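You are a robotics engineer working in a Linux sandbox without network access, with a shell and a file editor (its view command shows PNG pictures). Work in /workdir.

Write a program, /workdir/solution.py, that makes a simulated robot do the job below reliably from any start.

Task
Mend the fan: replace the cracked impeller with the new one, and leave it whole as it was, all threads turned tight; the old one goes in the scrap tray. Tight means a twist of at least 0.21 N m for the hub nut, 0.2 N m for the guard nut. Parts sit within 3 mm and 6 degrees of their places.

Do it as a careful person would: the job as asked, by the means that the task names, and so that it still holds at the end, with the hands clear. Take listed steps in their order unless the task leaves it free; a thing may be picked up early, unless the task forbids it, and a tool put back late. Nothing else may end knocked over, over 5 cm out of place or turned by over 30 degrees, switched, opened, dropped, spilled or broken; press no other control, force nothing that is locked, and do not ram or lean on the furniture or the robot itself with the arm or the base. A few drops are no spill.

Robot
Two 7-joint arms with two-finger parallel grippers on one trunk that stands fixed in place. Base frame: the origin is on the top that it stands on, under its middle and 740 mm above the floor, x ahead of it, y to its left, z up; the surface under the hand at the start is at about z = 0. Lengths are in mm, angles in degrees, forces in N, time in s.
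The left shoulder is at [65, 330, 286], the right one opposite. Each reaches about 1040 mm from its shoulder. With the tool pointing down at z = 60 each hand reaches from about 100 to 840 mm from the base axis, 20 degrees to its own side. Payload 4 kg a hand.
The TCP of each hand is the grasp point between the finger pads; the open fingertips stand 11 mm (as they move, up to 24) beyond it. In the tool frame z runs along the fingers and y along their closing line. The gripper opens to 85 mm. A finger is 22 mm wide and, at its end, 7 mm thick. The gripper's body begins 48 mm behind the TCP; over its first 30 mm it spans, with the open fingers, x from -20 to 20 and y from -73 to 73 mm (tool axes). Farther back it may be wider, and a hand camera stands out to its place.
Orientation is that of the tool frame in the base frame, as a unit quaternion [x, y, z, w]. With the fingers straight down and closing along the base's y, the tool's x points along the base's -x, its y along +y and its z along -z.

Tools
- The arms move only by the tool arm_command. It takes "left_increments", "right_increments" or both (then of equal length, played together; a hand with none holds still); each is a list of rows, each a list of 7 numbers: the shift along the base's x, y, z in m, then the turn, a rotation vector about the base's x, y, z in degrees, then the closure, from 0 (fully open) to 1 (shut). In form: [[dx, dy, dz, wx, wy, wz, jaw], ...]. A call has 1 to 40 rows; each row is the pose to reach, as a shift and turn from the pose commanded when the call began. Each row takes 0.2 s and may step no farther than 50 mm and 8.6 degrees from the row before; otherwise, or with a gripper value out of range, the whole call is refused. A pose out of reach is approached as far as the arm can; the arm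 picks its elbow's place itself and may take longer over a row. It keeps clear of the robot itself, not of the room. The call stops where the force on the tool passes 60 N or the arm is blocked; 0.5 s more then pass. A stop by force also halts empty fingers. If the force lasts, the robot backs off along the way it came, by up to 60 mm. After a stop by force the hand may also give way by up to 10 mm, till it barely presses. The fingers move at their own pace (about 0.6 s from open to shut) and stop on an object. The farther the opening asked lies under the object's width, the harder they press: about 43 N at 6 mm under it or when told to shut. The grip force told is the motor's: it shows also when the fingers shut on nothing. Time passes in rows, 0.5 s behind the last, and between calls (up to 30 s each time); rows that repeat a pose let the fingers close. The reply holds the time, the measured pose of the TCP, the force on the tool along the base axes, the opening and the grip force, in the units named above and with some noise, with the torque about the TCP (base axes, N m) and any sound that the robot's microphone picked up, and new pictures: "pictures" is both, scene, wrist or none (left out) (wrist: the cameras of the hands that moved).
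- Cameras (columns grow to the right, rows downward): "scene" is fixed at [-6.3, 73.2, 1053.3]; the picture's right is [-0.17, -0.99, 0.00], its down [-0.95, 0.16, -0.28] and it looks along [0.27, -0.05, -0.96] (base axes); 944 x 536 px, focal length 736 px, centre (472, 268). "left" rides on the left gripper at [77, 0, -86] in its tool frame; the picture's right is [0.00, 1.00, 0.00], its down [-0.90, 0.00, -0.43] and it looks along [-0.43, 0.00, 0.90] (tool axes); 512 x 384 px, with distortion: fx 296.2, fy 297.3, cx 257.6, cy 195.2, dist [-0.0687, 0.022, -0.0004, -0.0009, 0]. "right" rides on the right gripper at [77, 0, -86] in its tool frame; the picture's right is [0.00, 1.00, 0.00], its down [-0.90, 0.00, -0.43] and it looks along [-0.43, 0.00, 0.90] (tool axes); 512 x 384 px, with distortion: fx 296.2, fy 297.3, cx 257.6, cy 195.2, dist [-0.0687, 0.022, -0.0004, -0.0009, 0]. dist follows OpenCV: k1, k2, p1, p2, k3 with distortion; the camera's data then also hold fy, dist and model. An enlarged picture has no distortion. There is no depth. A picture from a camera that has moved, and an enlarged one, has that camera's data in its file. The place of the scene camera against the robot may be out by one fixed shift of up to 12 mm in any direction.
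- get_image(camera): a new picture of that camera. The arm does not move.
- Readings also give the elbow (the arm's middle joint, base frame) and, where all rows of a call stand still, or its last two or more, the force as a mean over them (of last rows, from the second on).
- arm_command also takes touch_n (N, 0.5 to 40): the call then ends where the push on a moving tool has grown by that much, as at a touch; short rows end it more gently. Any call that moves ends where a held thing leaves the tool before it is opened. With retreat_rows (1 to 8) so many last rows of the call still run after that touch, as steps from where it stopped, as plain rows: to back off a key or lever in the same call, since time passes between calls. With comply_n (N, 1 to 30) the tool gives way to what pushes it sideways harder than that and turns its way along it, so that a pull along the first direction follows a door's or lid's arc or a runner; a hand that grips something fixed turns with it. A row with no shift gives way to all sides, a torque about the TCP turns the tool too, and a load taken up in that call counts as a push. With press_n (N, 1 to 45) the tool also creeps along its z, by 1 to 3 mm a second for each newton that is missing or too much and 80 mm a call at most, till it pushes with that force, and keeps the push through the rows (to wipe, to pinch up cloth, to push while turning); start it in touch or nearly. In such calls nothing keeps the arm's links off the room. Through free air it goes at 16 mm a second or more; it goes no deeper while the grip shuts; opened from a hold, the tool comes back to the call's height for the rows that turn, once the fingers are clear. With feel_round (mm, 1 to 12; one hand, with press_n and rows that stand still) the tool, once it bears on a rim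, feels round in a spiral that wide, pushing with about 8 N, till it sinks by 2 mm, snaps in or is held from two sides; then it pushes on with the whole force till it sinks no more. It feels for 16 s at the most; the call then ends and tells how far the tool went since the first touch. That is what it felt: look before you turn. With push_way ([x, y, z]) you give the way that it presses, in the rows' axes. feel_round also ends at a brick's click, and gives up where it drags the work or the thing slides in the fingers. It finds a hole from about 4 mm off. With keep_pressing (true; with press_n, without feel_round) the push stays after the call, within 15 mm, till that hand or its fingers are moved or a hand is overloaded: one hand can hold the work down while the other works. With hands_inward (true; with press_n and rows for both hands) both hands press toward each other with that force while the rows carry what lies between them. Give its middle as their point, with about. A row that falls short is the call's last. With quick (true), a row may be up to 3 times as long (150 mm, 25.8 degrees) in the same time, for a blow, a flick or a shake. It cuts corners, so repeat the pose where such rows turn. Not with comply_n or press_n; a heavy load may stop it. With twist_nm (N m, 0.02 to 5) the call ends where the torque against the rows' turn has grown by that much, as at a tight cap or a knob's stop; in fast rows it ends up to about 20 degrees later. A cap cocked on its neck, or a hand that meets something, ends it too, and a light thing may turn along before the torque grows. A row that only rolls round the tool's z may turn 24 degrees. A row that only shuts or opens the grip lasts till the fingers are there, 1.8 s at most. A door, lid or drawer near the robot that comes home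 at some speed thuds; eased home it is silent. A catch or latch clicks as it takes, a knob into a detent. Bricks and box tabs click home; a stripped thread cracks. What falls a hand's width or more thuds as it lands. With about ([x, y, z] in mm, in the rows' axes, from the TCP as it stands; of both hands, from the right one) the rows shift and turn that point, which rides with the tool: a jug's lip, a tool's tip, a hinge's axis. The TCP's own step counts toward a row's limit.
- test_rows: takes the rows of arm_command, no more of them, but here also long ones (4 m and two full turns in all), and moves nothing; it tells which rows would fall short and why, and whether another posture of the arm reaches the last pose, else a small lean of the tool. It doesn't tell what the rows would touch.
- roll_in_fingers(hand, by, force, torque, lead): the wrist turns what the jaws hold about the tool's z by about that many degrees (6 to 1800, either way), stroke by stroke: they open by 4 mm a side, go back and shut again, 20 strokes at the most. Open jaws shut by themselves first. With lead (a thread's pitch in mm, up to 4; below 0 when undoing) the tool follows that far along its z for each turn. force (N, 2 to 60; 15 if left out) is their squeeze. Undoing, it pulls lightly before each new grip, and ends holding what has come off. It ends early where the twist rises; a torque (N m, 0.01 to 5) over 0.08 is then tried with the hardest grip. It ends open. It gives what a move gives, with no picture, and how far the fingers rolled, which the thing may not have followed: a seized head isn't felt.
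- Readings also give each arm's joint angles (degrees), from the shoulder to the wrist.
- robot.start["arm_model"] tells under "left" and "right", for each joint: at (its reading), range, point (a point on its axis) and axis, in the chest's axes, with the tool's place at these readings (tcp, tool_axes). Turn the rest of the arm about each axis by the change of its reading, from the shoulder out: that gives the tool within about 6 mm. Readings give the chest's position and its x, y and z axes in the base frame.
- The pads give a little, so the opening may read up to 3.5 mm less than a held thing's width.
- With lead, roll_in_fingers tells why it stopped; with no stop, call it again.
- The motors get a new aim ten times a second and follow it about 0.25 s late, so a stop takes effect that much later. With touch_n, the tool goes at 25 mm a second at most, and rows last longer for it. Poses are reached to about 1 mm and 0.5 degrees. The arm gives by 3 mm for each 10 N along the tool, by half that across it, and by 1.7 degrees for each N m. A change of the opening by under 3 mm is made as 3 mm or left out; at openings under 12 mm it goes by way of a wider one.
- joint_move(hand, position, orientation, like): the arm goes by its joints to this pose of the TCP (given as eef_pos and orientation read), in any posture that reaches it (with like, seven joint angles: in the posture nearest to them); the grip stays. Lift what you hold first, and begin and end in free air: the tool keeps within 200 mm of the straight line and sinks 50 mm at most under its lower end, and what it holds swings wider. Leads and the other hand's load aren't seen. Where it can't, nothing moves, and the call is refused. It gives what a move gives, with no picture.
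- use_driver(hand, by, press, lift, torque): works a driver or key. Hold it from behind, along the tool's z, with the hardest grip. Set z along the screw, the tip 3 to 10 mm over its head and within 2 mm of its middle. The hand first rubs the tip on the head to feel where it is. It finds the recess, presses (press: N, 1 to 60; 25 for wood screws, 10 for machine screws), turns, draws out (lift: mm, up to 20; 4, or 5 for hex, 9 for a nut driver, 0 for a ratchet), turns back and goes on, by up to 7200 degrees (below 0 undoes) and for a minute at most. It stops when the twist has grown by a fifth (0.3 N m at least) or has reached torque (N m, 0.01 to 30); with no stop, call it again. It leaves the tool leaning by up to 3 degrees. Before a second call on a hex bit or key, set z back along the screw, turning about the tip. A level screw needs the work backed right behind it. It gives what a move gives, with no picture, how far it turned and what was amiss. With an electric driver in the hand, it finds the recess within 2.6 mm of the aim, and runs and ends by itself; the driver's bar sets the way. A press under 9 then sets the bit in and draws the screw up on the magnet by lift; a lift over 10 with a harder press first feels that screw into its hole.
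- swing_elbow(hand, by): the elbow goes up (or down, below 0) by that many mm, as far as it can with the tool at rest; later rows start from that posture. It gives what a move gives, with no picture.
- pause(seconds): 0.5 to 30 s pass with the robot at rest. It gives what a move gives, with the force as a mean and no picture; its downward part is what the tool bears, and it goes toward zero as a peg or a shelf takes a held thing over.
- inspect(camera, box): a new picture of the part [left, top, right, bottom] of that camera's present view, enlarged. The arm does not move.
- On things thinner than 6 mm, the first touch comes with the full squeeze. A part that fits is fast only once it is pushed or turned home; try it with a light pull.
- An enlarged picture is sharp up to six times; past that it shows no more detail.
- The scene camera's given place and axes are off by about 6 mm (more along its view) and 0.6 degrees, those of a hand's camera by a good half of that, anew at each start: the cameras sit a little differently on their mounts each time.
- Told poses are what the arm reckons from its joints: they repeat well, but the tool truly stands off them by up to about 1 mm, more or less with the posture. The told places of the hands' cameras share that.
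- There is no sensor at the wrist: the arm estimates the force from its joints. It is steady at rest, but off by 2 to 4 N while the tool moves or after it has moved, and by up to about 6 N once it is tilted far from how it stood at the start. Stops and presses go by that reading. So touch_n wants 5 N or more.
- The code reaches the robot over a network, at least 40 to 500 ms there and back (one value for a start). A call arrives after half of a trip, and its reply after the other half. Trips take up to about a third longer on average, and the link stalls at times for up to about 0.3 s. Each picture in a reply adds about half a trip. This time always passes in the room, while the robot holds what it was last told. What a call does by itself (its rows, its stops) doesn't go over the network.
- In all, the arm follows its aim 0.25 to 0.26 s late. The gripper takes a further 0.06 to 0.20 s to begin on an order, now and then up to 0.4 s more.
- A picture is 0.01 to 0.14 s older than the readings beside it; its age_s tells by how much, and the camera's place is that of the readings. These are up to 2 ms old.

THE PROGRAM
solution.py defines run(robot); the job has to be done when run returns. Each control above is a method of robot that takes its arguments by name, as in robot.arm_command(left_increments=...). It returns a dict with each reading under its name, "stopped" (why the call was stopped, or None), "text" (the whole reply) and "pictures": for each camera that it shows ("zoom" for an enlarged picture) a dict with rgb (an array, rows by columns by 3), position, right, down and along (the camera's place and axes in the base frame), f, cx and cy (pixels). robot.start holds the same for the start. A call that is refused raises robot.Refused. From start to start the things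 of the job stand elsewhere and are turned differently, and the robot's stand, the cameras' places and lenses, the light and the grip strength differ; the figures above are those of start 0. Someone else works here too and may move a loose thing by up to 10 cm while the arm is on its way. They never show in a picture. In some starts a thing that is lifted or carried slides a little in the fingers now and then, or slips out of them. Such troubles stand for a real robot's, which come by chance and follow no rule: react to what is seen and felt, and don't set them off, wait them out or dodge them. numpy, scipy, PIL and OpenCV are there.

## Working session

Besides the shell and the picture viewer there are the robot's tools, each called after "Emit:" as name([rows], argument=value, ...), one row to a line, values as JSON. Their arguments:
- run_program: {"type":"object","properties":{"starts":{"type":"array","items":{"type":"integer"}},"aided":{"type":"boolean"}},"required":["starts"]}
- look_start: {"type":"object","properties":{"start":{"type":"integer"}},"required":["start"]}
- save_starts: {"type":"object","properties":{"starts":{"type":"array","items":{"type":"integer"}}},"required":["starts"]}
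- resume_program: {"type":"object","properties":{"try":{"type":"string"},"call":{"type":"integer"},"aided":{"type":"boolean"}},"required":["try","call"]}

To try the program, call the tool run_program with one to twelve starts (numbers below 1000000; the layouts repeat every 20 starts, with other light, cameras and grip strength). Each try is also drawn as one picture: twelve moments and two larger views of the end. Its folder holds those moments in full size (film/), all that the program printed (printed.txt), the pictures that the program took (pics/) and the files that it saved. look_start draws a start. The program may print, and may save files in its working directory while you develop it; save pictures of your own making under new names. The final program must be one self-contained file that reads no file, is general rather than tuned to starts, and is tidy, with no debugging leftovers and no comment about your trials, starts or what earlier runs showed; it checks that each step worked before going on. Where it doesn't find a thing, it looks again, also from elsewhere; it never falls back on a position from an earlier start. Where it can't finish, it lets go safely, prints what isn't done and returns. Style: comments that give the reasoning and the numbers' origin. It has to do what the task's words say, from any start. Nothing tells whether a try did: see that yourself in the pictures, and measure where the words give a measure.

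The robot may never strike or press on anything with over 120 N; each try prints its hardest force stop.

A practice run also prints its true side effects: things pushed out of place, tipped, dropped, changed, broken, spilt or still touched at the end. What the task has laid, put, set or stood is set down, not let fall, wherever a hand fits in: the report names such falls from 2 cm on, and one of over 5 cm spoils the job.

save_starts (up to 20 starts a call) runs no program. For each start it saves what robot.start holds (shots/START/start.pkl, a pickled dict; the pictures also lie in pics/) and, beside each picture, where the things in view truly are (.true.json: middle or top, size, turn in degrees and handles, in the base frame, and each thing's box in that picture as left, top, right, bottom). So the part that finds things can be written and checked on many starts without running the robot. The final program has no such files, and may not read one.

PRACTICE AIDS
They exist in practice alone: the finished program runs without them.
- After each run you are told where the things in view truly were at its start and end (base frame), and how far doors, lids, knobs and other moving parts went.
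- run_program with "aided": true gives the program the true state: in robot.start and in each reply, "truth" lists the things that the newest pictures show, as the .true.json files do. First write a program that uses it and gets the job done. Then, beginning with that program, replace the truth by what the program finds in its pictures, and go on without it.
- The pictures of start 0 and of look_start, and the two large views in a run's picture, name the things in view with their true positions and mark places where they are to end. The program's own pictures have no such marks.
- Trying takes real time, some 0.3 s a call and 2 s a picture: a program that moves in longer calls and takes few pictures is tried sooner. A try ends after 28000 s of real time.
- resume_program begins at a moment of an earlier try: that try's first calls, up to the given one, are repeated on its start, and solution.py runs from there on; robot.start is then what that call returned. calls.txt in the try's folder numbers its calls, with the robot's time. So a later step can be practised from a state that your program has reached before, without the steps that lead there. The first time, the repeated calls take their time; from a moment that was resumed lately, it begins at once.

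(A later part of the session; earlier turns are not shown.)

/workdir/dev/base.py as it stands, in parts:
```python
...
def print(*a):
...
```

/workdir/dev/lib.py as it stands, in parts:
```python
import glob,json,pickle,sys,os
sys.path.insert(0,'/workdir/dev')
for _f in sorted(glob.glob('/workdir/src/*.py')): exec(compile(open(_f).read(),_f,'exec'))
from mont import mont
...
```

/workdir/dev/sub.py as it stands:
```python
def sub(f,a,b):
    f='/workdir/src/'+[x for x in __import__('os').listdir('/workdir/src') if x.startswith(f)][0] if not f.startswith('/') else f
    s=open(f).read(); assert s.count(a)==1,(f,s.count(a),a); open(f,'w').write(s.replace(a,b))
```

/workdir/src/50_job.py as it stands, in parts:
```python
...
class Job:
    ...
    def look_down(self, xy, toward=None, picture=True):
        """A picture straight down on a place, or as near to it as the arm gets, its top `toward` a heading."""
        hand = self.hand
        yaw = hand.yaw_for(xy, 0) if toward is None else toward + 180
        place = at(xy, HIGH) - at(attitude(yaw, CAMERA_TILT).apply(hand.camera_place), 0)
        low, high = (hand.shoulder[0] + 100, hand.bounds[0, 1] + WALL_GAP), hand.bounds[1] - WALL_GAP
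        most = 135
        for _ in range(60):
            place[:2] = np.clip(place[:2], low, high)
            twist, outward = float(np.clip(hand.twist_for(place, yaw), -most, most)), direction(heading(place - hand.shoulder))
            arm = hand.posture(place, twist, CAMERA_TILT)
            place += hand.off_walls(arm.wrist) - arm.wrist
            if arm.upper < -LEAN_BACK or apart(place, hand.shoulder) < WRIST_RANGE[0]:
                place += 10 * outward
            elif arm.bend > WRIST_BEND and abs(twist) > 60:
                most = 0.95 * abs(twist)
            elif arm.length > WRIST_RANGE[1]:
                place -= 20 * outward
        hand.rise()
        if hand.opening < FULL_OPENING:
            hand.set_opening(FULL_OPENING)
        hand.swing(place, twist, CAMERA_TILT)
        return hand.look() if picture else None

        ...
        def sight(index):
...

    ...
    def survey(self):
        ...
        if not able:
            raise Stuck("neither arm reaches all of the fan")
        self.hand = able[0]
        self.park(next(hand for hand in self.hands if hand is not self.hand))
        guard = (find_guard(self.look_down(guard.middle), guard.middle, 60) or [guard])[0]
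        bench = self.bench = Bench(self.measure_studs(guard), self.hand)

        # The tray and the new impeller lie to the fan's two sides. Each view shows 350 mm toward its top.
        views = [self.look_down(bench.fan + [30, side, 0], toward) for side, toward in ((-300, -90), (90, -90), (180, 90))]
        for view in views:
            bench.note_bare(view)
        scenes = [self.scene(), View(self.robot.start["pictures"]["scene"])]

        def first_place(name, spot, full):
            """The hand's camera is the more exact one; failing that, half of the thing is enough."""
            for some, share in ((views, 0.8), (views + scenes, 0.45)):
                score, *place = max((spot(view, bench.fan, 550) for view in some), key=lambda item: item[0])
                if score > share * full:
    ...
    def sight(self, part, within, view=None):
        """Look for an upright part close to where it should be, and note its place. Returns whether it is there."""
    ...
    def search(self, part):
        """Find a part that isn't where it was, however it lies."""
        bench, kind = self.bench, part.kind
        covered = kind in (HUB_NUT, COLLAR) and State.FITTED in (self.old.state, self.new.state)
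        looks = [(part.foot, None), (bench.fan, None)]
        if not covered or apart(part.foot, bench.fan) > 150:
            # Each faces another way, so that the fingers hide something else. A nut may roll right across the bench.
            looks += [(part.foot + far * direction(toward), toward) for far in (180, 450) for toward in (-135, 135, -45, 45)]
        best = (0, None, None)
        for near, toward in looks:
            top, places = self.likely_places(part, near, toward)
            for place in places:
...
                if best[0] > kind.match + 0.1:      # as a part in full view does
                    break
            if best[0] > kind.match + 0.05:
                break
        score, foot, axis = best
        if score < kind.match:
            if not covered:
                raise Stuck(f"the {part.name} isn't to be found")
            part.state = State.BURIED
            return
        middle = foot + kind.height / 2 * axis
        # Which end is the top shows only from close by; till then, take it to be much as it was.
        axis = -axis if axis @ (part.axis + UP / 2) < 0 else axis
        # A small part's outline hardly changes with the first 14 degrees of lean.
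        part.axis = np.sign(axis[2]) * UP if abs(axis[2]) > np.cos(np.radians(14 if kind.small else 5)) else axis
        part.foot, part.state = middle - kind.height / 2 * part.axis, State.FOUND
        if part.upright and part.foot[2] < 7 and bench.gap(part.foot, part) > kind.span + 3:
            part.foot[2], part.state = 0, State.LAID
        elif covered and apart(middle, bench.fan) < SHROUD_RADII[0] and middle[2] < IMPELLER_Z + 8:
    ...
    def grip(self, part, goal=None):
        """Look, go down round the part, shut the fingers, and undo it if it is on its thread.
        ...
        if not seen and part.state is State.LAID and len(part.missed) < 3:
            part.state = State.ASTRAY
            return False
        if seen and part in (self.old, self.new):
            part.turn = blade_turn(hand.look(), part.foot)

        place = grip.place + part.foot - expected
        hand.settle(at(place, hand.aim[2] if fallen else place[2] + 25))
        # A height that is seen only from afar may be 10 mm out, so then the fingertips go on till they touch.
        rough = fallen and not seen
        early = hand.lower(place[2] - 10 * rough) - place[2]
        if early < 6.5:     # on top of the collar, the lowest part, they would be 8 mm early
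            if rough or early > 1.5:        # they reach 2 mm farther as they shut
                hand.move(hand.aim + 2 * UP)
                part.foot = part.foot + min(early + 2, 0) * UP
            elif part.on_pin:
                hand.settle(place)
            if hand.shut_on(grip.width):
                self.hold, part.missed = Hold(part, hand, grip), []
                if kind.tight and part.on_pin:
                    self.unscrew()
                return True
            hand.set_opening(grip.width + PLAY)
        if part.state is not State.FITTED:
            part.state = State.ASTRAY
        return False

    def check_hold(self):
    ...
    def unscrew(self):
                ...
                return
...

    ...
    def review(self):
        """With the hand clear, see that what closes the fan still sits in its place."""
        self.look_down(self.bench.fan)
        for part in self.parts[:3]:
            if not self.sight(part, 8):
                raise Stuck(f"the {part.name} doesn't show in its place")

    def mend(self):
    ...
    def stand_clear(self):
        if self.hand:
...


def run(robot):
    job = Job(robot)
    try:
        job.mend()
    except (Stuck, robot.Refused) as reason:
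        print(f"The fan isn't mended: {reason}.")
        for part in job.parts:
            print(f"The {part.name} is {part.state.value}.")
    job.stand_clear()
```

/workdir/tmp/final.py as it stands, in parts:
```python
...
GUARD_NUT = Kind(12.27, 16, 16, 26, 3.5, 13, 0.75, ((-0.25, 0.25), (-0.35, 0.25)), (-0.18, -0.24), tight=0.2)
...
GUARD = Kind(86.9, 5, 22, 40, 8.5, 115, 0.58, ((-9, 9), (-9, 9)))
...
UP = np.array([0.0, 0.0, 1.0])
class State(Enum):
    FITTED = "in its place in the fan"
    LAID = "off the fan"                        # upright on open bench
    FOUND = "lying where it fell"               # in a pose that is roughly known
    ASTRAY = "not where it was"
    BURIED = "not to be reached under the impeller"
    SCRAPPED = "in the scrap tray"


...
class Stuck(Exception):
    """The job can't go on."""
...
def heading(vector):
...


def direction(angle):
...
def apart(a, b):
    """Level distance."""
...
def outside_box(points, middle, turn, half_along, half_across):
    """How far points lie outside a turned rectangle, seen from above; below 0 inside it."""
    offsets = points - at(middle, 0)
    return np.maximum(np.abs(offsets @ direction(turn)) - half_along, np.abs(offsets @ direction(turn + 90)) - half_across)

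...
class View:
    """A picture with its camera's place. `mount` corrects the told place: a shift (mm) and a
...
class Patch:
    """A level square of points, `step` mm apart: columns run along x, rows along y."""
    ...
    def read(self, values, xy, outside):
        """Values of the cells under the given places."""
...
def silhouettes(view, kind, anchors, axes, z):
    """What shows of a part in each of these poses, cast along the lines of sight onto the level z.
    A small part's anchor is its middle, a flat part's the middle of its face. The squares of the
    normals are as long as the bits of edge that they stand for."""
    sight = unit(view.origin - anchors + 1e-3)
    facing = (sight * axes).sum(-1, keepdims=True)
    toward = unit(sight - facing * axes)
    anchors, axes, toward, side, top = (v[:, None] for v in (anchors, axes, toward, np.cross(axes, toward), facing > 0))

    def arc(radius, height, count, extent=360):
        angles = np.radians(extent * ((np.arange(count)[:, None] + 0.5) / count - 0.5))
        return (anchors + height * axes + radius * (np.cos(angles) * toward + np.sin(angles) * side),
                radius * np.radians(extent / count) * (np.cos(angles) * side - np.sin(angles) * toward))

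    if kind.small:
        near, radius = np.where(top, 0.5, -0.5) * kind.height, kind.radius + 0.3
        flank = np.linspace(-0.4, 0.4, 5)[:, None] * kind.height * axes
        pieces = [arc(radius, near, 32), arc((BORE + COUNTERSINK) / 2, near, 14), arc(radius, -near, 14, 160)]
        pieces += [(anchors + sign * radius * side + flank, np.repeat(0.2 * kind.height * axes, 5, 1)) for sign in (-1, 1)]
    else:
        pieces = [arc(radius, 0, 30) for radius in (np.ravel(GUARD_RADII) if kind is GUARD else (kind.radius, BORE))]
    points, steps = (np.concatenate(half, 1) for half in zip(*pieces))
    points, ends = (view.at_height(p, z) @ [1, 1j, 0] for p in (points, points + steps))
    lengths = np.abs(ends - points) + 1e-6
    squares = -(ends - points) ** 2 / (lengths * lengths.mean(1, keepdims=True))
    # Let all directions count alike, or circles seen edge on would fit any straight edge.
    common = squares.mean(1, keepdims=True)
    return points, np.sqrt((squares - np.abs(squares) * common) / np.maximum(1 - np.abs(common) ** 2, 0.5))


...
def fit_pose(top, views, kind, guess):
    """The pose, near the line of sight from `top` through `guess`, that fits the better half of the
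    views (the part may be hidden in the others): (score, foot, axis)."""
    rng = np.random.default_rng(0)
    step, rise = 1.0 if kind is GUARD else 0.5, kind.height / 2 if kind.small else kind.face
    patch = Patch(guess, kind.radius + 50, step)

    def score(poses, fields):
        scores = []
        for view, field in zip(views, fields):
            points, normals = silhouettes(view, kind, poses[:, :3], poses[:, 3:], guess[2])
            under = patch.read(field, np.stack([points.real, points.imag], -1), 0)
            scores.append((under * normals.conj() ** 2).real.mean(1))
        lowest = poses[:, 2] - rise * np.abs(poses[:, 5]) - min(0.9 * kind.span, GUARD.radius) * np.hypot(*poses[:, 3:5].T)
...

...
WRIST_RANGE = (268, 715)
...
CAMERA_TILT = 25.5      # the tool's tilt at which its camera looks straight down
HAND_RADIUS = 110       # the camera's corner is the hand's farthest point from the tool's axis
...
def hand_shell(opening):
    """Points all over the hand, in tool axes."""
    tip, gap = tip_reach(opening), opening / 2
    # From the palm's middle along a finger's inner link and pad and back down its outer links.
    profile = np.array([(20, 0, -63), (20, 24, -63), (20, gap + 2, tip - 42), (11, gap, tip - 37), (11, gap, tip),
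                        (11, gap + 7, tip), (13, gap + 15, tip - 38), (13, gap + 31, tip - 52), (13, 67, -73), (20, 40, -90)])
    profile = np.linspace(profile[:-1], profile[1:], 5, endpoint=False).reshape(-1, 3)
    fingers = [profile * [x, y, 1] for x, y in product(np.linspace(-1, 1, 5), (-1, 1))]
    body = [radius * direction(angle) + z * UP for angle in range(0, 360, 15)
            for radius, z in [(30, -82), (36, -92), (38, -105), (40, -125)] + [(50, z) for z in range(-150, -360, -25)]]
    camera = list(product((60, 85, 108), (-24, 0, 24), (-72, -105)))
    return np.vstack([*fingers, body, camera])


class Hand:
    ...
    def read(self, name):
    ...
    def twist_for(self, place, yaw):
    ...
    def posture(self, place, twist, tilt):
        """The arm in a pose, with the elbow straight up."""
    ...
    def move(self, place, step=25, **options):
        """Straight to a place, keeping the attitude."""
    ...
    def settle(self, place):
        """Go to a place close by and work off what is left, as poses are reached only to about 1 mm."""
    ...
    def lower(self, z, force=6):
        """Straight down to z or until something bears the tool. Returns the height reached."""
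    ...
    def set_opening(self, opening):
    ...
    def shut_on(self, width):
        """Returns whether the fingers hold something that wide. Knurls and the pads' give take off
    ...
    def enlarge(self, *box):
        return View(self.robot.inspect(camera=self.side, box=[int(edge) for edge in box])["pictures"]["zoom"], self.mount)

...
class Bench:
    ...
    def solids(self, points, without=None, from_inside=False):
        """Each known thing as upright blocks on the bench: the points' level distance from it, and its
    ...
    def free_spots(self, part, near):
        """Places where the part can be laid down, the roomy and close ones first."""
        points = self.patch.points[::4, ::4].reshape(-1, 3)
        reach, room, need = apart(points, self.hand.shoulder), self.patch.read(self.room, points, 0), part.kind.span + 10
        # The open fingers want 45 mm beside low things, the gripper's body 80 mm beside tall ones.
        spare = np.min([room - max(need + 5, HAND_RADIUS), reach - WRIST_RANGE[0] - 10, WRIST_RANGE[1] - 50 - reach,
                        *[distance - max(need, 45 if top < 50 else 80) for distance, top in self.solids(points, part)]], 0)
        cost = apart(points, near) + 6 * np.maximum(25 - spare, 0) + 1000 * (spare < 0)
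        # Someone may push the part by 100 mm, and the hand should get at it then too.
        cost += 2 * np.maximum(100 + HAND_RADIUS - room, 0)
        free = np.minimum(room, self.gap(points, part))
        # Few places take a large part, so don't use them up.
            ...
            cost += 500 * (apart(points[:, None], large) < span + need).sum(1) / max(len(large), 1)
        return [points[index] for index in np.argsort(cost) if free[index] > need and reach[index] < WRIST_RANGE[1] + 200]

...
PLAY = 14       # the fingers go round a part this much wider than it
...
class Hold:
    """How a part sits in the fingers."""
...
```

```bash
cd /workdir && python3 - <<'E'
import sys,glob,re; sys.path.insert(0,'/workdir/dev')
from sub import sub
sub('10','''    return np.maximum(np.abs(offsets @ direction(turn)) - half_along, np.abs(offsets @ direction(turn + 90)) - half_across)''',
'''    along, across = np.abs(offsets @ direction(turn)), np.abs(offsets @ direction(turn + 90))
    return np.maximum(along - half_along, across - half_across)''')
sub('25','''        pieces += [(anchors + sign * radius * side + flank, np.repeat(0.2 * kind.height * axes, 5, 1)) for sign in (-1, 1)]''',
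'''        pieces += [(anchors + sign * radius * side + flank, np.repeat(0.2 * kind.height * axes, 5, 1))
                   for sign in (-1, 1)]''')
sub('25','''        lowest = poses[:, 2] - rise * np.abs(poses[:, 5]) - min(0.9 * kind.span, GUARD.radius) * np.hypot(*poses[:, 3:5].T)
        return np.sort(scores, 0)[len(views) // 2:].mean(0) * (lowest > -4) * (kind.small or poses[:, 5] > 0.45)''',
'''        # No part sinks into the bench, and a flat one doesn't stand on edge.
        lowest = poses[:, 2] - rise * np.abs(poses[:, 5]) - rim * np.hypot(*poses[:, 3:5].T)
        return np.sort(scores, 0)[len(views) // 2:].mean(0) * (lowest > -4) * (kind.small or poses[:, 5] > 0.45)''')
sub('25','''    patch = Patch(guess, kind.radius + 50, step)
''','''    patch, rim = Patch(guess, kind.radius + 50, step), min(0.9 * kind.span, GUARD.radius)
''')
sub('30','''    profile = np.array([(20, 0, -63), (20, 24, -63), (20, gap + 2, tip - 42), (11, gap, tip - 37), (11, gap, tip),
                        (11, gap + 7, tip), (13, gap + 15, tip - 38), (13, gap + 31, tip - 52), (13, 67, -73), (20, 40, -90)])''',
'''    profile = np.array([(20, 0, -63), (20, 24, -63), (20, gap + 2, tip - 42), (11, gap, tip - 37),
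                        (11, gap, tip), (11, gap + 7, tip), (13, gap + 15, tip - 38), (13, gap + 31, tip - 52),
                        (13, 67, -73), (20, 40, -90)])''')
sub('30','''        return View(self.robot.inspect(camera=self.side, box=[int(edge) for edge in box])["pictures"]["zoom"], self.mount)''',
'''        reply = self.robot.inspect(camera=self.side, box=[int(edge) for edge in box])
        return View(reply["pictures"]["zoom"], self.mount)''')
sub('40','''        reach, room, need = apart(points, self.hand.shoulder), self.patch.read(self.room, points, 0), part.kind.span + 10
        # The open fingers want 45 mm beside low things, the gripper's body 80 mm beside tall ones.
        spare = np.min([room - max(need + 5, HAND_RADIUS), reach - WRIST_RANGE[0] - 10, WRIST_RANGE[1] - 50 - reach,
                        *[distance - max(need, 45 if top < 50 else 80) for distance, top in self.solids(points, part)]], 0)
''','''        reach, room = apart(points, self.hand.shoulder), self.patch.read(self.room, points, 0)
        need = part.kind.span + 10
        # The open fingers want 45 mm beside low things, the gripper's body 80 mm beside tall ones.
        margins = [distance - max(need, 45 if top < 50 else 80) for distance, top in self.solids(points, part)]
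        margins += [room - max(need + 5, HAND_RADIUS), reach - WRIST_RANGE[0] - 10, WRIST_RANGE[1] - 50 - reach]
        spare = np.min(margins, 0)
''')
sub('40','''        return [points[index] for index in np.argsort(cost) if free[index] > need and reach[index] < WRIST_RANGE[1] + 200]''',
'''        possible = (free > need) & (reach < WRIST_RANGE[1] + 200)      # a tilted tool reaches that much farther
        return [points[index] for index in np.argsort(cost) if possible[index]]''')
sub('50','''        most = 135
        for _ in range(60):
            place[:2] = np.clip(place[:2], low, high)
            twist, outward = float(np.clip(hand.twist_for(place, yaw), -most, most)), direction(heading(place - hand.shoulder))
            arm = hand.posture(place, twist, CAMERA_TILT)
''','''        # Give way in small steps till the pose is within the joints' ranges and clear of the walls.
        most = 135
        for _ in range(60):
            place[:2] = np.clip(place[:2], low, high)
            twist = float(np.clip(hand.twist_for(place, yaw), -most, most))
            arm, outward = hand.posture(place, twist, CAMERA_TILT), direction(heading(place - hand.shoulder))
''')
sub('50','''        views = [self.look_down(bench.fan + [30, side, 0], toward) for side, toward in ((-300, -90), (90, -90), (180, 90))]''',
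'''        views = [self.look_down(bench.fan + [30, side, 0], toward)
                 for side, toward in ((-300, -90), (90, -90), (180, 90))]''')
sub('50','''            # Each faces another way, so that the fingers hide something else. A nut may roll right across the bench.
            looks += [(part.foot + far * direction(toward), toward) for far in (180, 450) for toward in (-135, 135, -45, 45)]''',
'''            # Each faces another way, so that the fingers hide something else. A nut may roll right across the bench.
            looks += [(part.foot + far * direction(toward), toward)
                      for far, toward in product((180, 450), (-135, 135, -45, 45))]''')
sub('50','''            if not covered:
                raise Stuck(f"the {part.name} isn't to be found")
            part.state = State.BURIED
            return
''','''            part.state = State.BURIED if covered else State.ASTRAY
            if covered:
                return
            raise Stuck(f"the {part.name} isn't to be found")
''')
sub('10','"not to be reached under the impeller"','"apparently under the impeller"')
sub('50','''        self.look_down(self.bench.fan)
        for part in self.parts[:3]:
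            if not self.sight(part, 8):
                raise Stuck(f"the {part.name} doesn't show in its place")
''','''        unseen = [part for part in self.parts if part.kind in (GUARD_NUT, GUARD)]
        for toward in (None, -90, 90):
            self.look_down(self.bench.fan, toward, picture=False)
            unseen = [part for part in unseen if not self.sight(part, 8)]
            if not unseen:
                return
        raise Stuck(f"the {unseen[0].name} doesn't show in its place")
''')
sub('50','''            print(f"The {part.name} is {part.state.value}.")
    job.stand_clear()''','''            print(f"The {part.name} is {part.state.value}.")
    finally:
        job.stand_clear()''')
sub('50','''        # A height that is seen only from afar may be 10 mm out, so then the fingertips go on till they touch.
        rough = fallen and not seen
        early = hand.lower(place[2] - 10 * rough) - place[2]
        if early < 6.5:     # on top of the collar, the lowest part, they would be 8 mm early
            if rough or early > 1.5:        # they reach 2 mm farther as they shut
                hand.move(hand.aim + 2 * UP)
                part.foot = part.foot + min(early + 2, 0) * UP
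            elif part.on_pin:
                hand.settle(place)
            if hand.shut_on(grip.width):
                self.hold, part.missed = Hold(part, hand, grip), []
                if kind.tight and part.on_pin:
                    self.unscrew()
                return True
            hand.set_opening(grip.width + PLAY)
        if part.state is not State.FITTED:
            part.state = State.ASTRAY
        return False
''','''        if not self.close_round(part, place, grip.width, rough=fallen and not seen):
            if part.state is not State.FITTED:
                part.state = State.ASTRAY
            return False
        self.hold, part.missed = Hold(part, hand, grip), []
        if kind.tight and part.on_pin:
            self.unscrew()
        return True

    def close_round(self, part, place, width, rough):
        """Go down to a grip's place and shut the fingers. Returns whether they hold the part. A `rough`
        height, seen only from afar, may be 10 mm out, so then the fingertips go on till they touch."""
        hand = self.hand
        early = hand.lower(place[2] - 10 * rough) - place[2]
        if early > 6.5:             # on top of the collar, the lowest part, they would be 8 mm early
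            return False
        if rough or early > 1.5:    # they reach 2 mm farther as they shut
            hand.move(hand.aim + 2 * UP)
            part.foot = part.foot + min(early + 2, 0) * UP
        elif part.on_pin:
            hand.settle(place)
        if hand.shut_on(width):
            return True
        hand.set_opening(width + PLAY)
        return False
''')
# two blank lines before each section's heading
for f in sorted(glob.glob('/workdir/src/*.py')):
    s=open(f).read().strip('\n')+'\n'
    open(f,'w').write(s if '00_' in f else '\n\n'+s)
E
cat src/*.py > tmp/final.py; awk 'length>120{print NR": "length}' tmp/final.py; sed -n '/def look_down/,/def measure_studs/p;/def likely_places/,/def find_tray/p' src/50_job.py
```

```text
    def look_down(self, xy, toward=None, picture=True):
        """A picture straight down on a place, or as near to it as the arm gets, its top `toward` a heading."""
        hand = self.hand
        yaw = hand.yaw_for(xy, 0) if toward is None else toward + 180
        place = at(xy, HIGH) - at(attitude(yaw, CAMERA_TILT).apply(hand.camera_place), 0)
        low, high = (hand.shoulder[0] + 100, hand.bounds[0, 1] + WALL_GAP), hand.bounds[1] - WALL_GAP
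        # Give way in small steps till the pose is within the joints' ranges and clear of the walls.
        most = 135
        for _ in range(60):
            place[:2] = np.clip(place[:2], low, high)
            twist = float(np.clip(hand.twist_for(place, yaw), -most, most))
            arm, outward = hand.posture(place, twist, CAMERA_TILT), direction(heading(place - hand.shoulder))
            place += hand.off_walls(arm.wrist) - arm.wrist
            if arm.upper < -LEAN_BACK or apart(place, hand.shoulder) < WRIST_RANGE[0]:
                place += 10 * outward
            elif arm.bend > WRIST_BEND and abs(twist) > 60:
                most = 0.95 * abs(twist)
            elif arm.length > WRIST_RANGE[1]:
                place -= 20 * outward
        hand.rise()
        if hand.opening < FULL_OPENING:
            hand.set_opening(FULL_OPENING)
        hand.swing(place, twist, CAMERA_TILT)
        return hand.look() if picture else None

    def find_fan(self):
        """The guard's first, rough fit: in the start's pictures, else from above, by each hand in turn."""
        middle = np.array([350.0, 0.0, GUARD_Z + GUARD.face])

        def views():
            for camera in ("scene", "right", "left"):
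                yield View(self.robot.start["pictures"][camera])
            for self.hand in self.hands:
                for angle in (45, 0):
                    yield self.look_down(self.hand.shoulder + 380 * direction(angle * self.hand.mirror), 0)
                    yield self.scene()

        for view in views():
            for fit in find_guard(view, middle, 850):
                return fit
        raise Stuck("the fan isn't to be seen")

    def measure_studs(self, guard):
    def likely_places(self, part, near, toward):
        """The three places that look most like the part from above, within 450 mm of `near`."""
        hand, bench, kind = self.hand, self.bench, part.kind
        top = self.look_down(near, toward)
        views = [top] if kind is GUARD else hand.look_in_tiles()
        # It may lie on the bench, on the impeller or on top of the fan.
        guesses = [(score - apart(place, near) / 2500 - lacks_hue(view, kind, place, bench.tint) / 4, place)
                   for view, z in product(views, (12, 62, 108)) for score, place in guess_places(view, kind, z)
                   if score > 0.5 and apart(place, near) < 450 and hand.wall_gap(place) > 0]
        # The other guard nut is like this one, and the plug is like one that lies on its side.
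        passed = [other.middle for other in self.parts if other.kind is kind and other is not part]
        passed += [bench.plug] if kind is GUARD_NUT else []
        places = []
        for _, place in sorted(guesses, key=lambda guess: -guess[0]):
            if all(apart(top.at_height(place, other[2]), other) > 15 for other in passed + places):
                places.append(place)
        return top, places[:3]

    def locate(self, part, top, place, toward):
        """Look at a likely place from above and from four sides: (score, foot, axis). The camera keeps
        its attitude, so that the error of its axes is the same in all views and doesn't upset the height."""
        hand, kind = self.hand, part.kind
        # Facing outward gives the most reach, but close to the base the fingers would be in the way.
        if toward is None or apart(place, hand.shoulder) > WRIST_RANGE[0]:
            toward = heading(place - hand.shoulder)
        views = []
        for shift in [np.zeros(3)] + [140 * direction(toward + angle) for angle in (0, 90, 180, 270)]:
            self.look_down((views[0].origin if views else place) + shift, toward, picture=False)
            view = hand.look_closely(place, kind.radius + 45)
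            if all(apart(view.origin, other.origin) > 40 for other in views):   # walls and reach may bar a side
                views.append(view)
        score, foot, axis = fit_pose(top, views, kind, place)
        # Shade or something in the way may hide its colour, but two of the views have to show it.
        if sum(not lacks_hue(view, kind, foot + kind.height / 2 * axis, self.bench.tint) for view in views) < 2:
            score = 0
        return score, foot, axis

    def search(self, part):
        """Find a part that isn't where it was, however it lies."""
        bench, kind = self.bench, part.kind
        covered = kind in (HUB_NUT, COLLAR) and State.FITTED in (self.old.state, self.new.state)
        looks = [(part.foot, None), (bench.fan, None)]
        if not covered or apart(part.foot, bench.fan) > 150:
            # Each faces another way, so that the fingers hide something else. A nut may roll right across the bench.
            looks += [(part.foot + far * direction(toward), toward)
                      for far, toward in product((180, 450), (-135, 135, -45, 45))]
        best = (0, None, None)
        for near, toward in looks:
            top, places = self.likely_places(part, near, toward)
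            for place in places:
                best = max(best, self.locate(part, top, place, toward), key=lambda fit: fit[0])
                if best[0] > kind.match + 0.1:      # as a part in full view does
                    break
            if best[0] > kind.match + 0.05:
                break
        score, foot, axis = best
        if score < kind.match:
            part.state = State.BURIED if covered else State.ASTRAY
            if covered:
                return
            raise Stuck(f"the {part.name} isn't to be found")
        middle = foot + kind.height / 2 * axis
        # Which end is the top shows only from close by; till then, take it to be much as it was.
        axis = -axis if axis @ (part.axis + UP / 2) < 0 else axis
        # A small part's outline hardly changes with the first 14 degrees of lean.
        part.axis = np.sign(axis[2]) * UP if abs(axis[2]) > np.cos(np.radians(14 if kind.small else 5)) else axis
        part.foot, part.state = middle - kind.height / 2 * part.axis, State.FOUND
        if part.upright and part.foot[2] < 7 and bench.gap(part.foot, part) > kind.span + 3:
            part.foot[2], part.state = 0, State.LAID
        elif covered and apart(middle, bench.fan) < SHROUD_RADII[0] and middle[2] < IMPELLER_Z + 8:
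            part.state = State.BURIED

    def find_tray(self):
```

```bash
cd /workdir; ls; ls src; wc -l src/*; cat src/*.py > solution.py; python3 -m py_compile solution.py && echo ok; diff solution.py tmp/final.py | head; python3 -m pyflakes solution.py 2>&1 | head
```

```text
__pycache__
dev
pics
runs
shots
solution.py
src
start0
tmp
00_head.py
10_parts.py
20_camera.py
25_fallen.py
30_hand.py
40_bench.py
45_grip.py
50_job.py
   21 src/00_head.py
  153 src/10_parts.py
  249 src/20_camera.py
  122 src/25_fallen.py
  297 src/30_hand.py
  126 src/40_bench.py
  115 src/45_grip.py
  621 src/50_job.py
 1704 total
ok
python3.13: No module named pyflakes
```

```bash
cd /workdir; sed -n 1,420p solution.py
```

```text
"""Swap the fan's cracked impeller for the new one.

The leaflet stacks the fan as: impeller, collar and hub nut on the shaft, then the guard and its two
nuts on the studs. One arm takes that stack down, lays the parts on bare bench, scraps the old
impeller and builds the stack up again; the other arm stands aside. Every loose thing is looked for
anew just before it is gripped, since it may have been moved or have slipped.

Lengths are in mm and angles in degrees, in the base frame. Heights count from the bench top, on
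which both the robot and the fan stand.
"""
from collections import namedtuple
from contextlib import suppress
from dataclasses import dataclass, replace
from enum import Enum
from itertools import product

import cv2
import numpy as np
from scipy import ndimage
from scipy.optimize import least_squares
from scipy.spatial.transform import Rotation as Rot


# ---------------------------------------------------------------- the fan's parts

def circle(radius, middle=0j, hole=False, count=72):
    """An outline: its points, and the normals that point out of the material, as complex numbers."""
    rays = np.exp(2j * np.pi * (np.arange(count) + 0.5) / count)
    return middle + radius * rays, -rays if hole else rays


def line(start, end, count=12):
    """A straight outline with the material on its left."""
    return np.linspace(start, end, count), np.full(count, -1j * (end - start) / abs(end - start))


def joined(*outlines):
    return tuple(np.concatenate(half) for half in zip(*outlines))


def turned(outline, *turns):
    return joined(*[[half * np.exp(1j * np.radians(turn)) for half in outline] for turn in turns])


def washer(radius, bore):
    return joined(circle(radius), circle(bore, hole=True))


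# All sizes below are measured on the parts, in close views of the hand camera or by touch.
# The guard: wire rings and six spokes, and two lugs with the holes for the studs.
STUD_RADIUS = 100.0
GUARD_RADII = ((36.8, 32.5), (53, 48.8), (69.3, 65), (86.9, 79.8))
GUARD_RINGS = joined(*[washer(*radii) for radii in GUARD_RADII])
GUARD_SPOKES = turned(joined(line(38 - 2j, 77 - 2j), line(77 + 2j, 38 + 2j)), *range(0, 360, 60))
GUARD_LUGS = turned(joined(line(88 - 14.5j, 109 - 14.5j, 30), line(114.5 - 9j, 114.5 + 9j, 20),
                           line(109 + 14.5j, 88 + 14.5j, 30)), 0, 180)
# An impeller: five blades, each between two radial edges 48 degrees apart.
BLADE_PITCH = 72
BLADE_EDGES = turned(joined(turned(line(30, 64), -24), turned(line(64, 30), 24)), *range(0, 360, BLADE_PITCH))


@dataclass(frozen=True, eq=False)
class Kind:
    radius: float       # of the round face that is looked for
    face: float         # that face's height over the part's foot
    height: float
    width: float        # across the grip
    tips: float         # the fingertips' height over the foot in a grip, just clear of what is under them
    span: float         # greatest radius
    match: float        # the score that a fallen one has to reach: over what the clutter on the bench scores
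    tint: tuple         # ranges of log(red / green) and log(green / blue)
    hue: tuple = ()     # for a small part, by how much these two usually differ from the bench's
    tight: float = 0.0  # N m, from the task; 0 for a part with no thread

    @property
    def small(self):
        """A plain cylinder, which may come to rest on its side or upside down."""
        return self.span < 20


GUARD_NUT = Kind(12.27, 16, 16, 26, 3.5, 13, 0.75, ((-0.25, 0.25), (-0.35, 0.25)), (-0.18, -0.24), tight=0.2)
HUB_NUT = Kind(13.27, 15, 15, 27.5, 3, 14, 0.62, ((0.25, 9), (-0.5, 0.3)), (0.6, -0.12), tight=0.21)
COLLAR = Kind(13.27, 10, 10, 27.5, 2, 14, 0.74, ((-0.1, 0.5), (0.2, 9)), (-0.05, 0.45))
OLD_IMPELLER = Kind(18.27, 28, 28, 37.5, 18.5, 76, 0.86, ((-0.15, 0.35), (-0.05, 0.8)))
NEW_IMPELLER = replace(OLD_IMPELLER, tint=((-9, 0.1), (-9, 0)))
GUARD = Kind(86.9, 5, 22, 40, 8.5, 115, 0.58, ((-9, 9), (-9, 9)))
BORE, COUNTERSINK = 4.33, 5.1               # radii of a bore at a part's top and at its underside

# Heights of the parts' feet in the whole fan, and of the tips of the pins that they slide over.
IMPELLER_Z, COLLAR_Z, HUB_NUT_Z, SHAFT_TIP = 34.0, 62.0, 72.0, 86.0
GUARD_Z, GUARD_NUT_Z, STUD_TIP = 100.0, 105.0, 119.0
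PLATE_Z, PLATE_HALF = 20.0, (115, 100)      # the base plate, along and across the line of the studs
SHROUD_RADII = (80, 83)                     # the shroud is open down to the bench
MOTOR_RADIUS, MOTOR_TOP = 37, 30
PLUG = (83, 116)                            # the cable's plug behind the plate, in the same axes
PITCH = 1.25                                # all three threads are right-handed M8
TRAY_HALF, TRAY_RIM, TRAY_FLOOR = 95, 28.0, 4.0
UP = np.array([0.0, 0.0, 1.0])


class State(Enum):
    FITTED = "in its place in the fan"
    LAID = "off the fan"                        # upright on open bench
    FOUND = "lying where it fell"               # in a pose that is roughly known
    ASTRAY = "not where it was"
    BURIED = "apparently under the impeller"
    SCRAPPED = "in the scrap tray"


class Part:
    """A part as last known: `foot` is the middle of its underside, `axis` points from there to its
    top, and `turn` is its heading. In the whole fan its foot is at `seat`, on a pin that ends at `tip`."""

    def __init__(self, name, kind, seat, tip=0.0, turn=0.0):
        self.name, self.kind, self.seat, self.tip = name, kind, seat, tip
        self.foot, self.axis, self.turn = seat.copy(), UP, turn
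        self.state = State.FITTED
        self.missed = []        # the hand's yaws in the grips that failed since the last good one

    @property
    def face(self):
        return self.foot + self.kind.face * self.axis

    @property
    def middle(self):
        return self.foot + self.kind.height / 2 * self.axis

    @property
    def upright(self):
        return self.axis[2] > np.cos(np.radians(5))

    @property
    def on_pin(self):
        return apart(self.foot, self.seat) < 5 and self.foot[2] < self.tip


class Stuck(Exception):
    """The job can't go on."""


class Mishap(Stuck):
    """A step has to be broken off, but may be tried again."""


def wrap(angle, period=360):
    return (angle + period / 2) % period - period / 2


def heading(vector):
    return float(np.degrees(np.arctan2(vector[1], vector[0])))


def direction(angle):
    return np.array([np.cos(np.radians(angle)), np.sin(np.radians(angle)), 0.0])


def unit(vectors):
    return vectors / np.linalg.norm(vectors, axis=-1, keepdims=True)


def at(xy, z):
    return np.array([xy[0], xy[1], z], float)


def apart(a, b):
    """Level distance."""
    return np.linalg.norm(np.asarray(a)[..., :2] - np.asarray(b)[..., :2], axis=-1)


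def outside_box(points, middle, turn, half_along, half_across):
    """How far points lie outside a turned rectangle, seen from above; below 0 inside it."""
    offsets = points - at(middle, 0)
    along, across = np.abs(offsets @ direction(turn)), np.abs(offsets @ direction(turn + 90))
    return np.maximum(along - half_along, across - half_across)


# ---------------------------------------------------------------- cameras

class View:
    """A picture with its camera's place. `mount` corrects the told place: a shift (mm) and a
    turn (degrees), both in the camera's own axes."""

    def __init__(self, picture, mount=np.zeros(6)):
        self.picture = picture
        self.rgb = np.ascontiguousarray(picture["rgb"], dtype=np.uint8)
        told = Rot.from_matrix(np.column_stack([picture[k] for k in ("right", "down", "along")]))
        self.origin = np.asarray(picture["position"], float) + told.apply(mount[:3])
        self.axes = (told * Rot.from_rotvec(mount[3:], degrees=True)).as_matrix()
        self.focal = np.array([picture["f"], picture.get("fy", picture["f"])], float)
        self.centre = np.array([picture["cx"], picture["cy"]], float)
        self.dist = np.asarray(picture.get("dist", np.zeros(5)), float)
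        self.size = np.array(self.rgb.shape[1::-1])

    def project(self, points):
        """Pixels of points; those behind or far beside the camera land outside the picture."""
        q = (np.asarray(points, float) - self.origin) @ self.axes
        depth = np.maximum(q[..., 2], 1e-3)
        x, y = q[..., 0] / depth, q[..., 1] / depth
        r2 = x * x + y * y
        k1, k2, p1, p2, k3 = self.dist
        s2 = np.minimum(r2, 2.0)
        gain = 1 + s2 * (k1 + s2 * (k2 + s2 * k3))
        bent = np.stack([x * gain + 2 * p1 * x * y + p2 * (r2 + 2 * x * x),
                         y * gain + p1 * (r2 + 2 * y * y) + 2 * p2 * x * y], -1)
        return np.where((r2 < 2.0)[..., None], bent * self.focal + self.centre, -1e4)

    def sees(self, points, border=0):
        px = self.project(points)
        return ((px >= border) & (px <= self.size - 1 - border)).all(-1)

    def sample(self, points, image=None):
        """The picture's values at a 2-D array of points."""
        px = self.project(points).astype(np.float32)
        return cv2.remap(self.rgb if image is None else image, px[..., 0], px[..., 1],
                         cv2.INTER_LINEAR, borderMode=cv2.BORDER_REPLICATE)

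    def pixel_size(self, point):
        """How many mm a pixel covers at that point."""
        return max(float((np.asarray(point) - self.origin) @ self.axes[:, 2]), 1.0) / self.focal[0]

    def tones(self, point, blur):
        """The picture blurred by `blur` mm at that point, on a log scale, so that an edge counts
        the same in shadow as in light."""
        sigma = max(blur / self.pixel_size(point), 0.6)
        return np.log(cv2.GaussianBlur(self.rgb.astype(np.float32), (0, 0), sigma) + 25)

    def at_height(self, points, z):
        """The points at height z on the same lines of sight."""
        rays = np.asarray(points, float) - self.origin
        return self.origin + rays * (z - self.origin[2]) / rays[..., 2:]


class Patch:
    """A level square of points, `step` mm apart: columns run along x, rows along y."""

    def __init__(self, middle, half, step):
        n = int(round(half / step))
        offsets = np.arange(-n, n + 1) * step
        x, y = np.meshgrid(middle[0] + offsets, middle[1] + offsets)
        self.middle, self.step = np.array(middle, float), step
        self.points = np.stack([x, y, np.full_like(x, middle[2], dtype=float)], -1)

    def distance(self, xy):
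        return apart(self.points, xy)

    def peak(self, score):
        cell = np.unravel_index(np.argmax(score), score.shape)
        return self.points[cell].copy(), float(score[cell])

    def read(self, values, xy, outside):
        """Values of the cells under the given places."""
        cell = np.rint((np.asarray(xy)[..., :2] - self.points[0, 0, :2]) / self.step).astype(int)
        inside = ((cell >= 0) & (cell < len(values))).all(-1)
        cell = np.clip(cell, 0, len(values) - 1)
        return np.where(inside, values[cell[..., 1], cell[..., 0]], outside)


# ---------------------------------------------------------------- finding outlines

def edge_field(view, patch, floor=0.012):
    """Edge directions on a patch as complex numbers of twice the angle: near 1 in size at any clear
    edge, whatever its colours, and near 0 where the change per cell is under `floor`."""
    image = view.sample(patch.points, view.tones(patch.middle, 0.8 * patch.step))
    slope = (cv2.Sobel(image, cv2.CV_32F, 1, 0) + 1j * cv2.Sobel(image, cv2.CV_32F, 0, 1)) / 8
    field = (slope ** 2).sum(-1) / ((np.abs(slope) ** 2).sum(-1) + floor ** 2)
    return field * view.sees(patch.points, 2)


def outline_score(field, step, outline):
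    """How well the edges follow the outline if its middle is at each cell: 1 at best, 0 by chance."""
    points, normals = outline
    n = int(np.abs(points).max() / step) + 2
    kernel = np.zeros((2 * n + 1, 2 * n + 1), np.complex64)
    cells = (np.rint(points.imag / step).astype(int) + n, np.rint(points.real / step).astype(int) + n)
    np.add.at(kernel, cells, normals ** 2 / len(points))
    return sum(cv2.filter2D(np.ascontiguousarray(f, np.float32), -1, np.ascontiguousarray(k),
                            borderType=cv2.BORDER_CONSTANT)
               for f, k in ((field.real, kernel.real), (field.imag, kernel.imag)))


Fit = namedtuple("Fit", "middle turn scale share")


def fit_outline(view, outline, middle, turn=0.0, scale=1.0, reach=1.0):
    """Slide, turn and scale a level outline onto the sharpest edges within `reach` mm of it.
    `share` is the part of the outline that ends up on an edge."""
    fine = max(0.12, 0.5 * view.pixel_size(middle))
    tones = view.tones(middle, fine)
    place = complex(middle[0], middle[1])
    for span in (max(reach, 4 * fine), max(0.6 * reach, 4 * fine), 4 * fine):
        arms, normals = turned(outline, turn)
        across = np.linspace(-span, span, 41)
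        probe = (place + scale * arms)[:, None] + normals[:, None] * across
        probe = np.stack([probe.real, probe.imag, np.full(probe.shape, middle[2], float)], -1)
        slope = ndimage.gaussian_filter1d(view.sample(probe, tones), 0.7 * fine / (across[1] - across[0]),
                                          axis=1, order=1, mode="nearest")
        slope = np.linalg.norm(slope, axis=-1) * fine / (across[1] - across[0])
        best = slope.argmax(1)
        offset = across[best]
        trust = np.minimum(slope.max(1) / 0.012, 1) * view.sees(probe[:, 20], 2)
        effect = np.column_stack([normals.real, normals.imag, (arms / normals).real, (1j * arms / normals).real])
        change = np.zeros(4)
        for spread in np.geomspace(span, fine, 6):
            weight = trust / (1 + ((offset - effect @ change) / spread) ** 2) ** 2
            change = np.linalg.solve(effect.T * weight @ effect + 1e-3 * np.eye(4), effect.T * weight @ offset)
        place += complex(change[0], change[1])
        scale += change[2]
        turn += np.degrees(change[3])
    share = float(np.mean(trust * (np.abs(offset - effect @ change) < 2 * fine)))
    return Fit(np.array([place.real, place.imag, middle[2]]), turn, scale, share)


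def best_turn(view, outline, middle, period, blur):
    """The heading at which an outline with a known middle fits best."""
    patch = Patch(middle, np.abs(outline[0]).max() + 3, 1.0)
    field = edge_field(view, patch, floor=0.05)
    scores = []
    for turn in range(period):
        points, normals = turned(outline, turn)
        under = patch.read(field, middle[:2] + np.column_stack([points.real, points.imag]), 0)
        scores.append((under / normals ** 2).real.mean())
    return float(np.argmax(ndimage.gaussian_filter1d(scores, blur, mode="wrap")))


def tints(view, patch):
    """log(red / green) and log(green / blue) on a patch: colour apart from brightness."""
    tones = view.sample(patch.points, view.tones(patch.middle, 0.4 * patch.step))
    return tones[..., 0] - tones[..., 1], tones[..., 1] - tones[..., 2]


def local_mean(values, mask):
    kernel = mask.astype(np.float32)
    return cv2.filter2D(values.astype(np.float32), -1, kernel / kernel.sum(), borderType=cv2.BORDER_CONSTANT)


def has_tint(view, patch, kind):
    """The cells round which a face of this kind would have its colour."""
    reach = Patch(np.zeros(3), kind.radius, patch.step).distance((0, 0))
    means = [local_mean(tint, (reach > BORE + 1) & (reach < 0.75 * kind.radius)) for tint in tints(view, patch)]
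    return np.all([(mean > low) & (mean < high) for mean, (low, high) in zip(means, kind.tint)], 0)


# ---------------------------------------------------------------- finding things

def find_round(view, kind, near, within):
    """Fits of a round part's top face within that distance of `near` and at its height, best first."""
    outline = washer(kind.radius, BORE)
    step = float(np.clip(0.8 * view.pixel_size(near), 0.3, 1.0))
    patch = Patch(near, within + kind.radius + 3, step)
    score = outline_score(edge_field(view, patch), step, outline) * (patch.distance(near) < within)
    score *= has_tint(view, patch, kind)
    fits = []
    for _ in range(4):
        middle, best = patch.peak(score)
        if best < 0.45:
            break
        score *= patch.distance(middle) > kind.radius
        fit = fit_outline(view, outline, middle)
        if fit.share > 0.5 and abs(fit.scale - 1) < 0.11:
            fits.append(fit)
    return fits


def find_guard(view, near, within):
    """Fits of the guard's top face, best first: its rings give the middle, its lugs the heading."""
    step = float(np.clip(view.pixel_size(near), 1.0, 1.5))
    patch = Patch(near, within + GUARD.radius + 2, step)
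    score = outline_score(edge_field(view, patch, floor=0.03), step, GUARD_RINGS)
    middle, best = patch.peak(score * (patch.distance(near) < within))
    if best < 0.3:
        return []
    turn = best_turn(view, joined(GUARD_SPOKES, GUARD_LUGS), middle, 180, 1)
    points, normals = joined(GUARD_RINGS, GUARD_SPOKES, GUARD_LUGS)
    fits = []
    # If it has slid down in the fingers, it looks smaller by more than a wire's width.
    for scale in (1, 0.975, 0.95):
        fit = Fit(middle, turn, scale, 0)
        for reach in (2.5, 1.0):
            # The guard is black all over, so where a side faces the camera, the edge that shows is the
            # lower one, and it appears nearer to the camera than the upper one.
            eye = complex(*(view.origin - fit.middle)[:2]) * np.exp(-1j * np.radians(fit.turn))
            shift = (eye - points) * GUARD.face / (view.origin[2] - near[2] + GUARD.face)
            shown = points + shift * ((shift / normals).real > 0)
            fit = fit_outline(view, (shown, normals), fit.middle, fit.turn, fit.scale, reach)
        if fit.share > 0.3 and abs(fit.scale - 1) < 0.08:
            fits.append(fit)
    return sorted(fits, key=lambda fit: -fit.share)


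def find(view, kind, near, within):
    return find_guard(view, near, within) if kind is GUARD else find_round(view, kind, near, within)


def blade_turn(view, foot):
    """The heading of an impeller's blades, whose mean height over its foot is 9 mm."""
    return best_turn(view, BLADE_EDGES, foot + 9 * UP, BLADE_PITCH, 3)


def spot_new_impeller(view, near, within):
    """The new impeller from afar, as a blue disc with no blue round it: (score, foot)."""
    patch = Patch(at(near, 9), within + 110, 3.0)
    red, yellow = tints(view, patch)
    blue = (red < -0.12) & (red + yellow < -0.5) & view.sees(patch.points)
    reach = Patch(np.zeros(3), 110, patch.step).distance((0, 0))
    score = local_mean(blue, reach < NEW_IMPELLER.span) - 3 * local_mean(blue, (reach > 82) & (reach < 110))
    middle, best = patch.peak(score * (patch.distance(near) < within))
    return best, at(middle, 0)


def spot_tray(view, near, within):
    """The tray, as a red square with no red round it: (score, middle, heading). The score is the share
    of the square that shows red, so a part of it may be hidden."""
    patch = Patch(at(near, TRAY_RIM), within + 170, 3.0)
    red, yellow = tints(view, patch)
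    red = (red > 0.45) & (yellow < 0.45 * red) & view.sees(patch.points)
    stencil = Patch(np.zeros(3), 170, patch.step)
    found = []
    for turn in range(0, 90, 3):
        outside = outside_box(stencil.points, (0, 0), turn, TRAY_HALF, TRAY_HALF)
        score = local_mean(red, outside <= 2) - local_mean(red, (outside > 2) & (outside <= 25))
```

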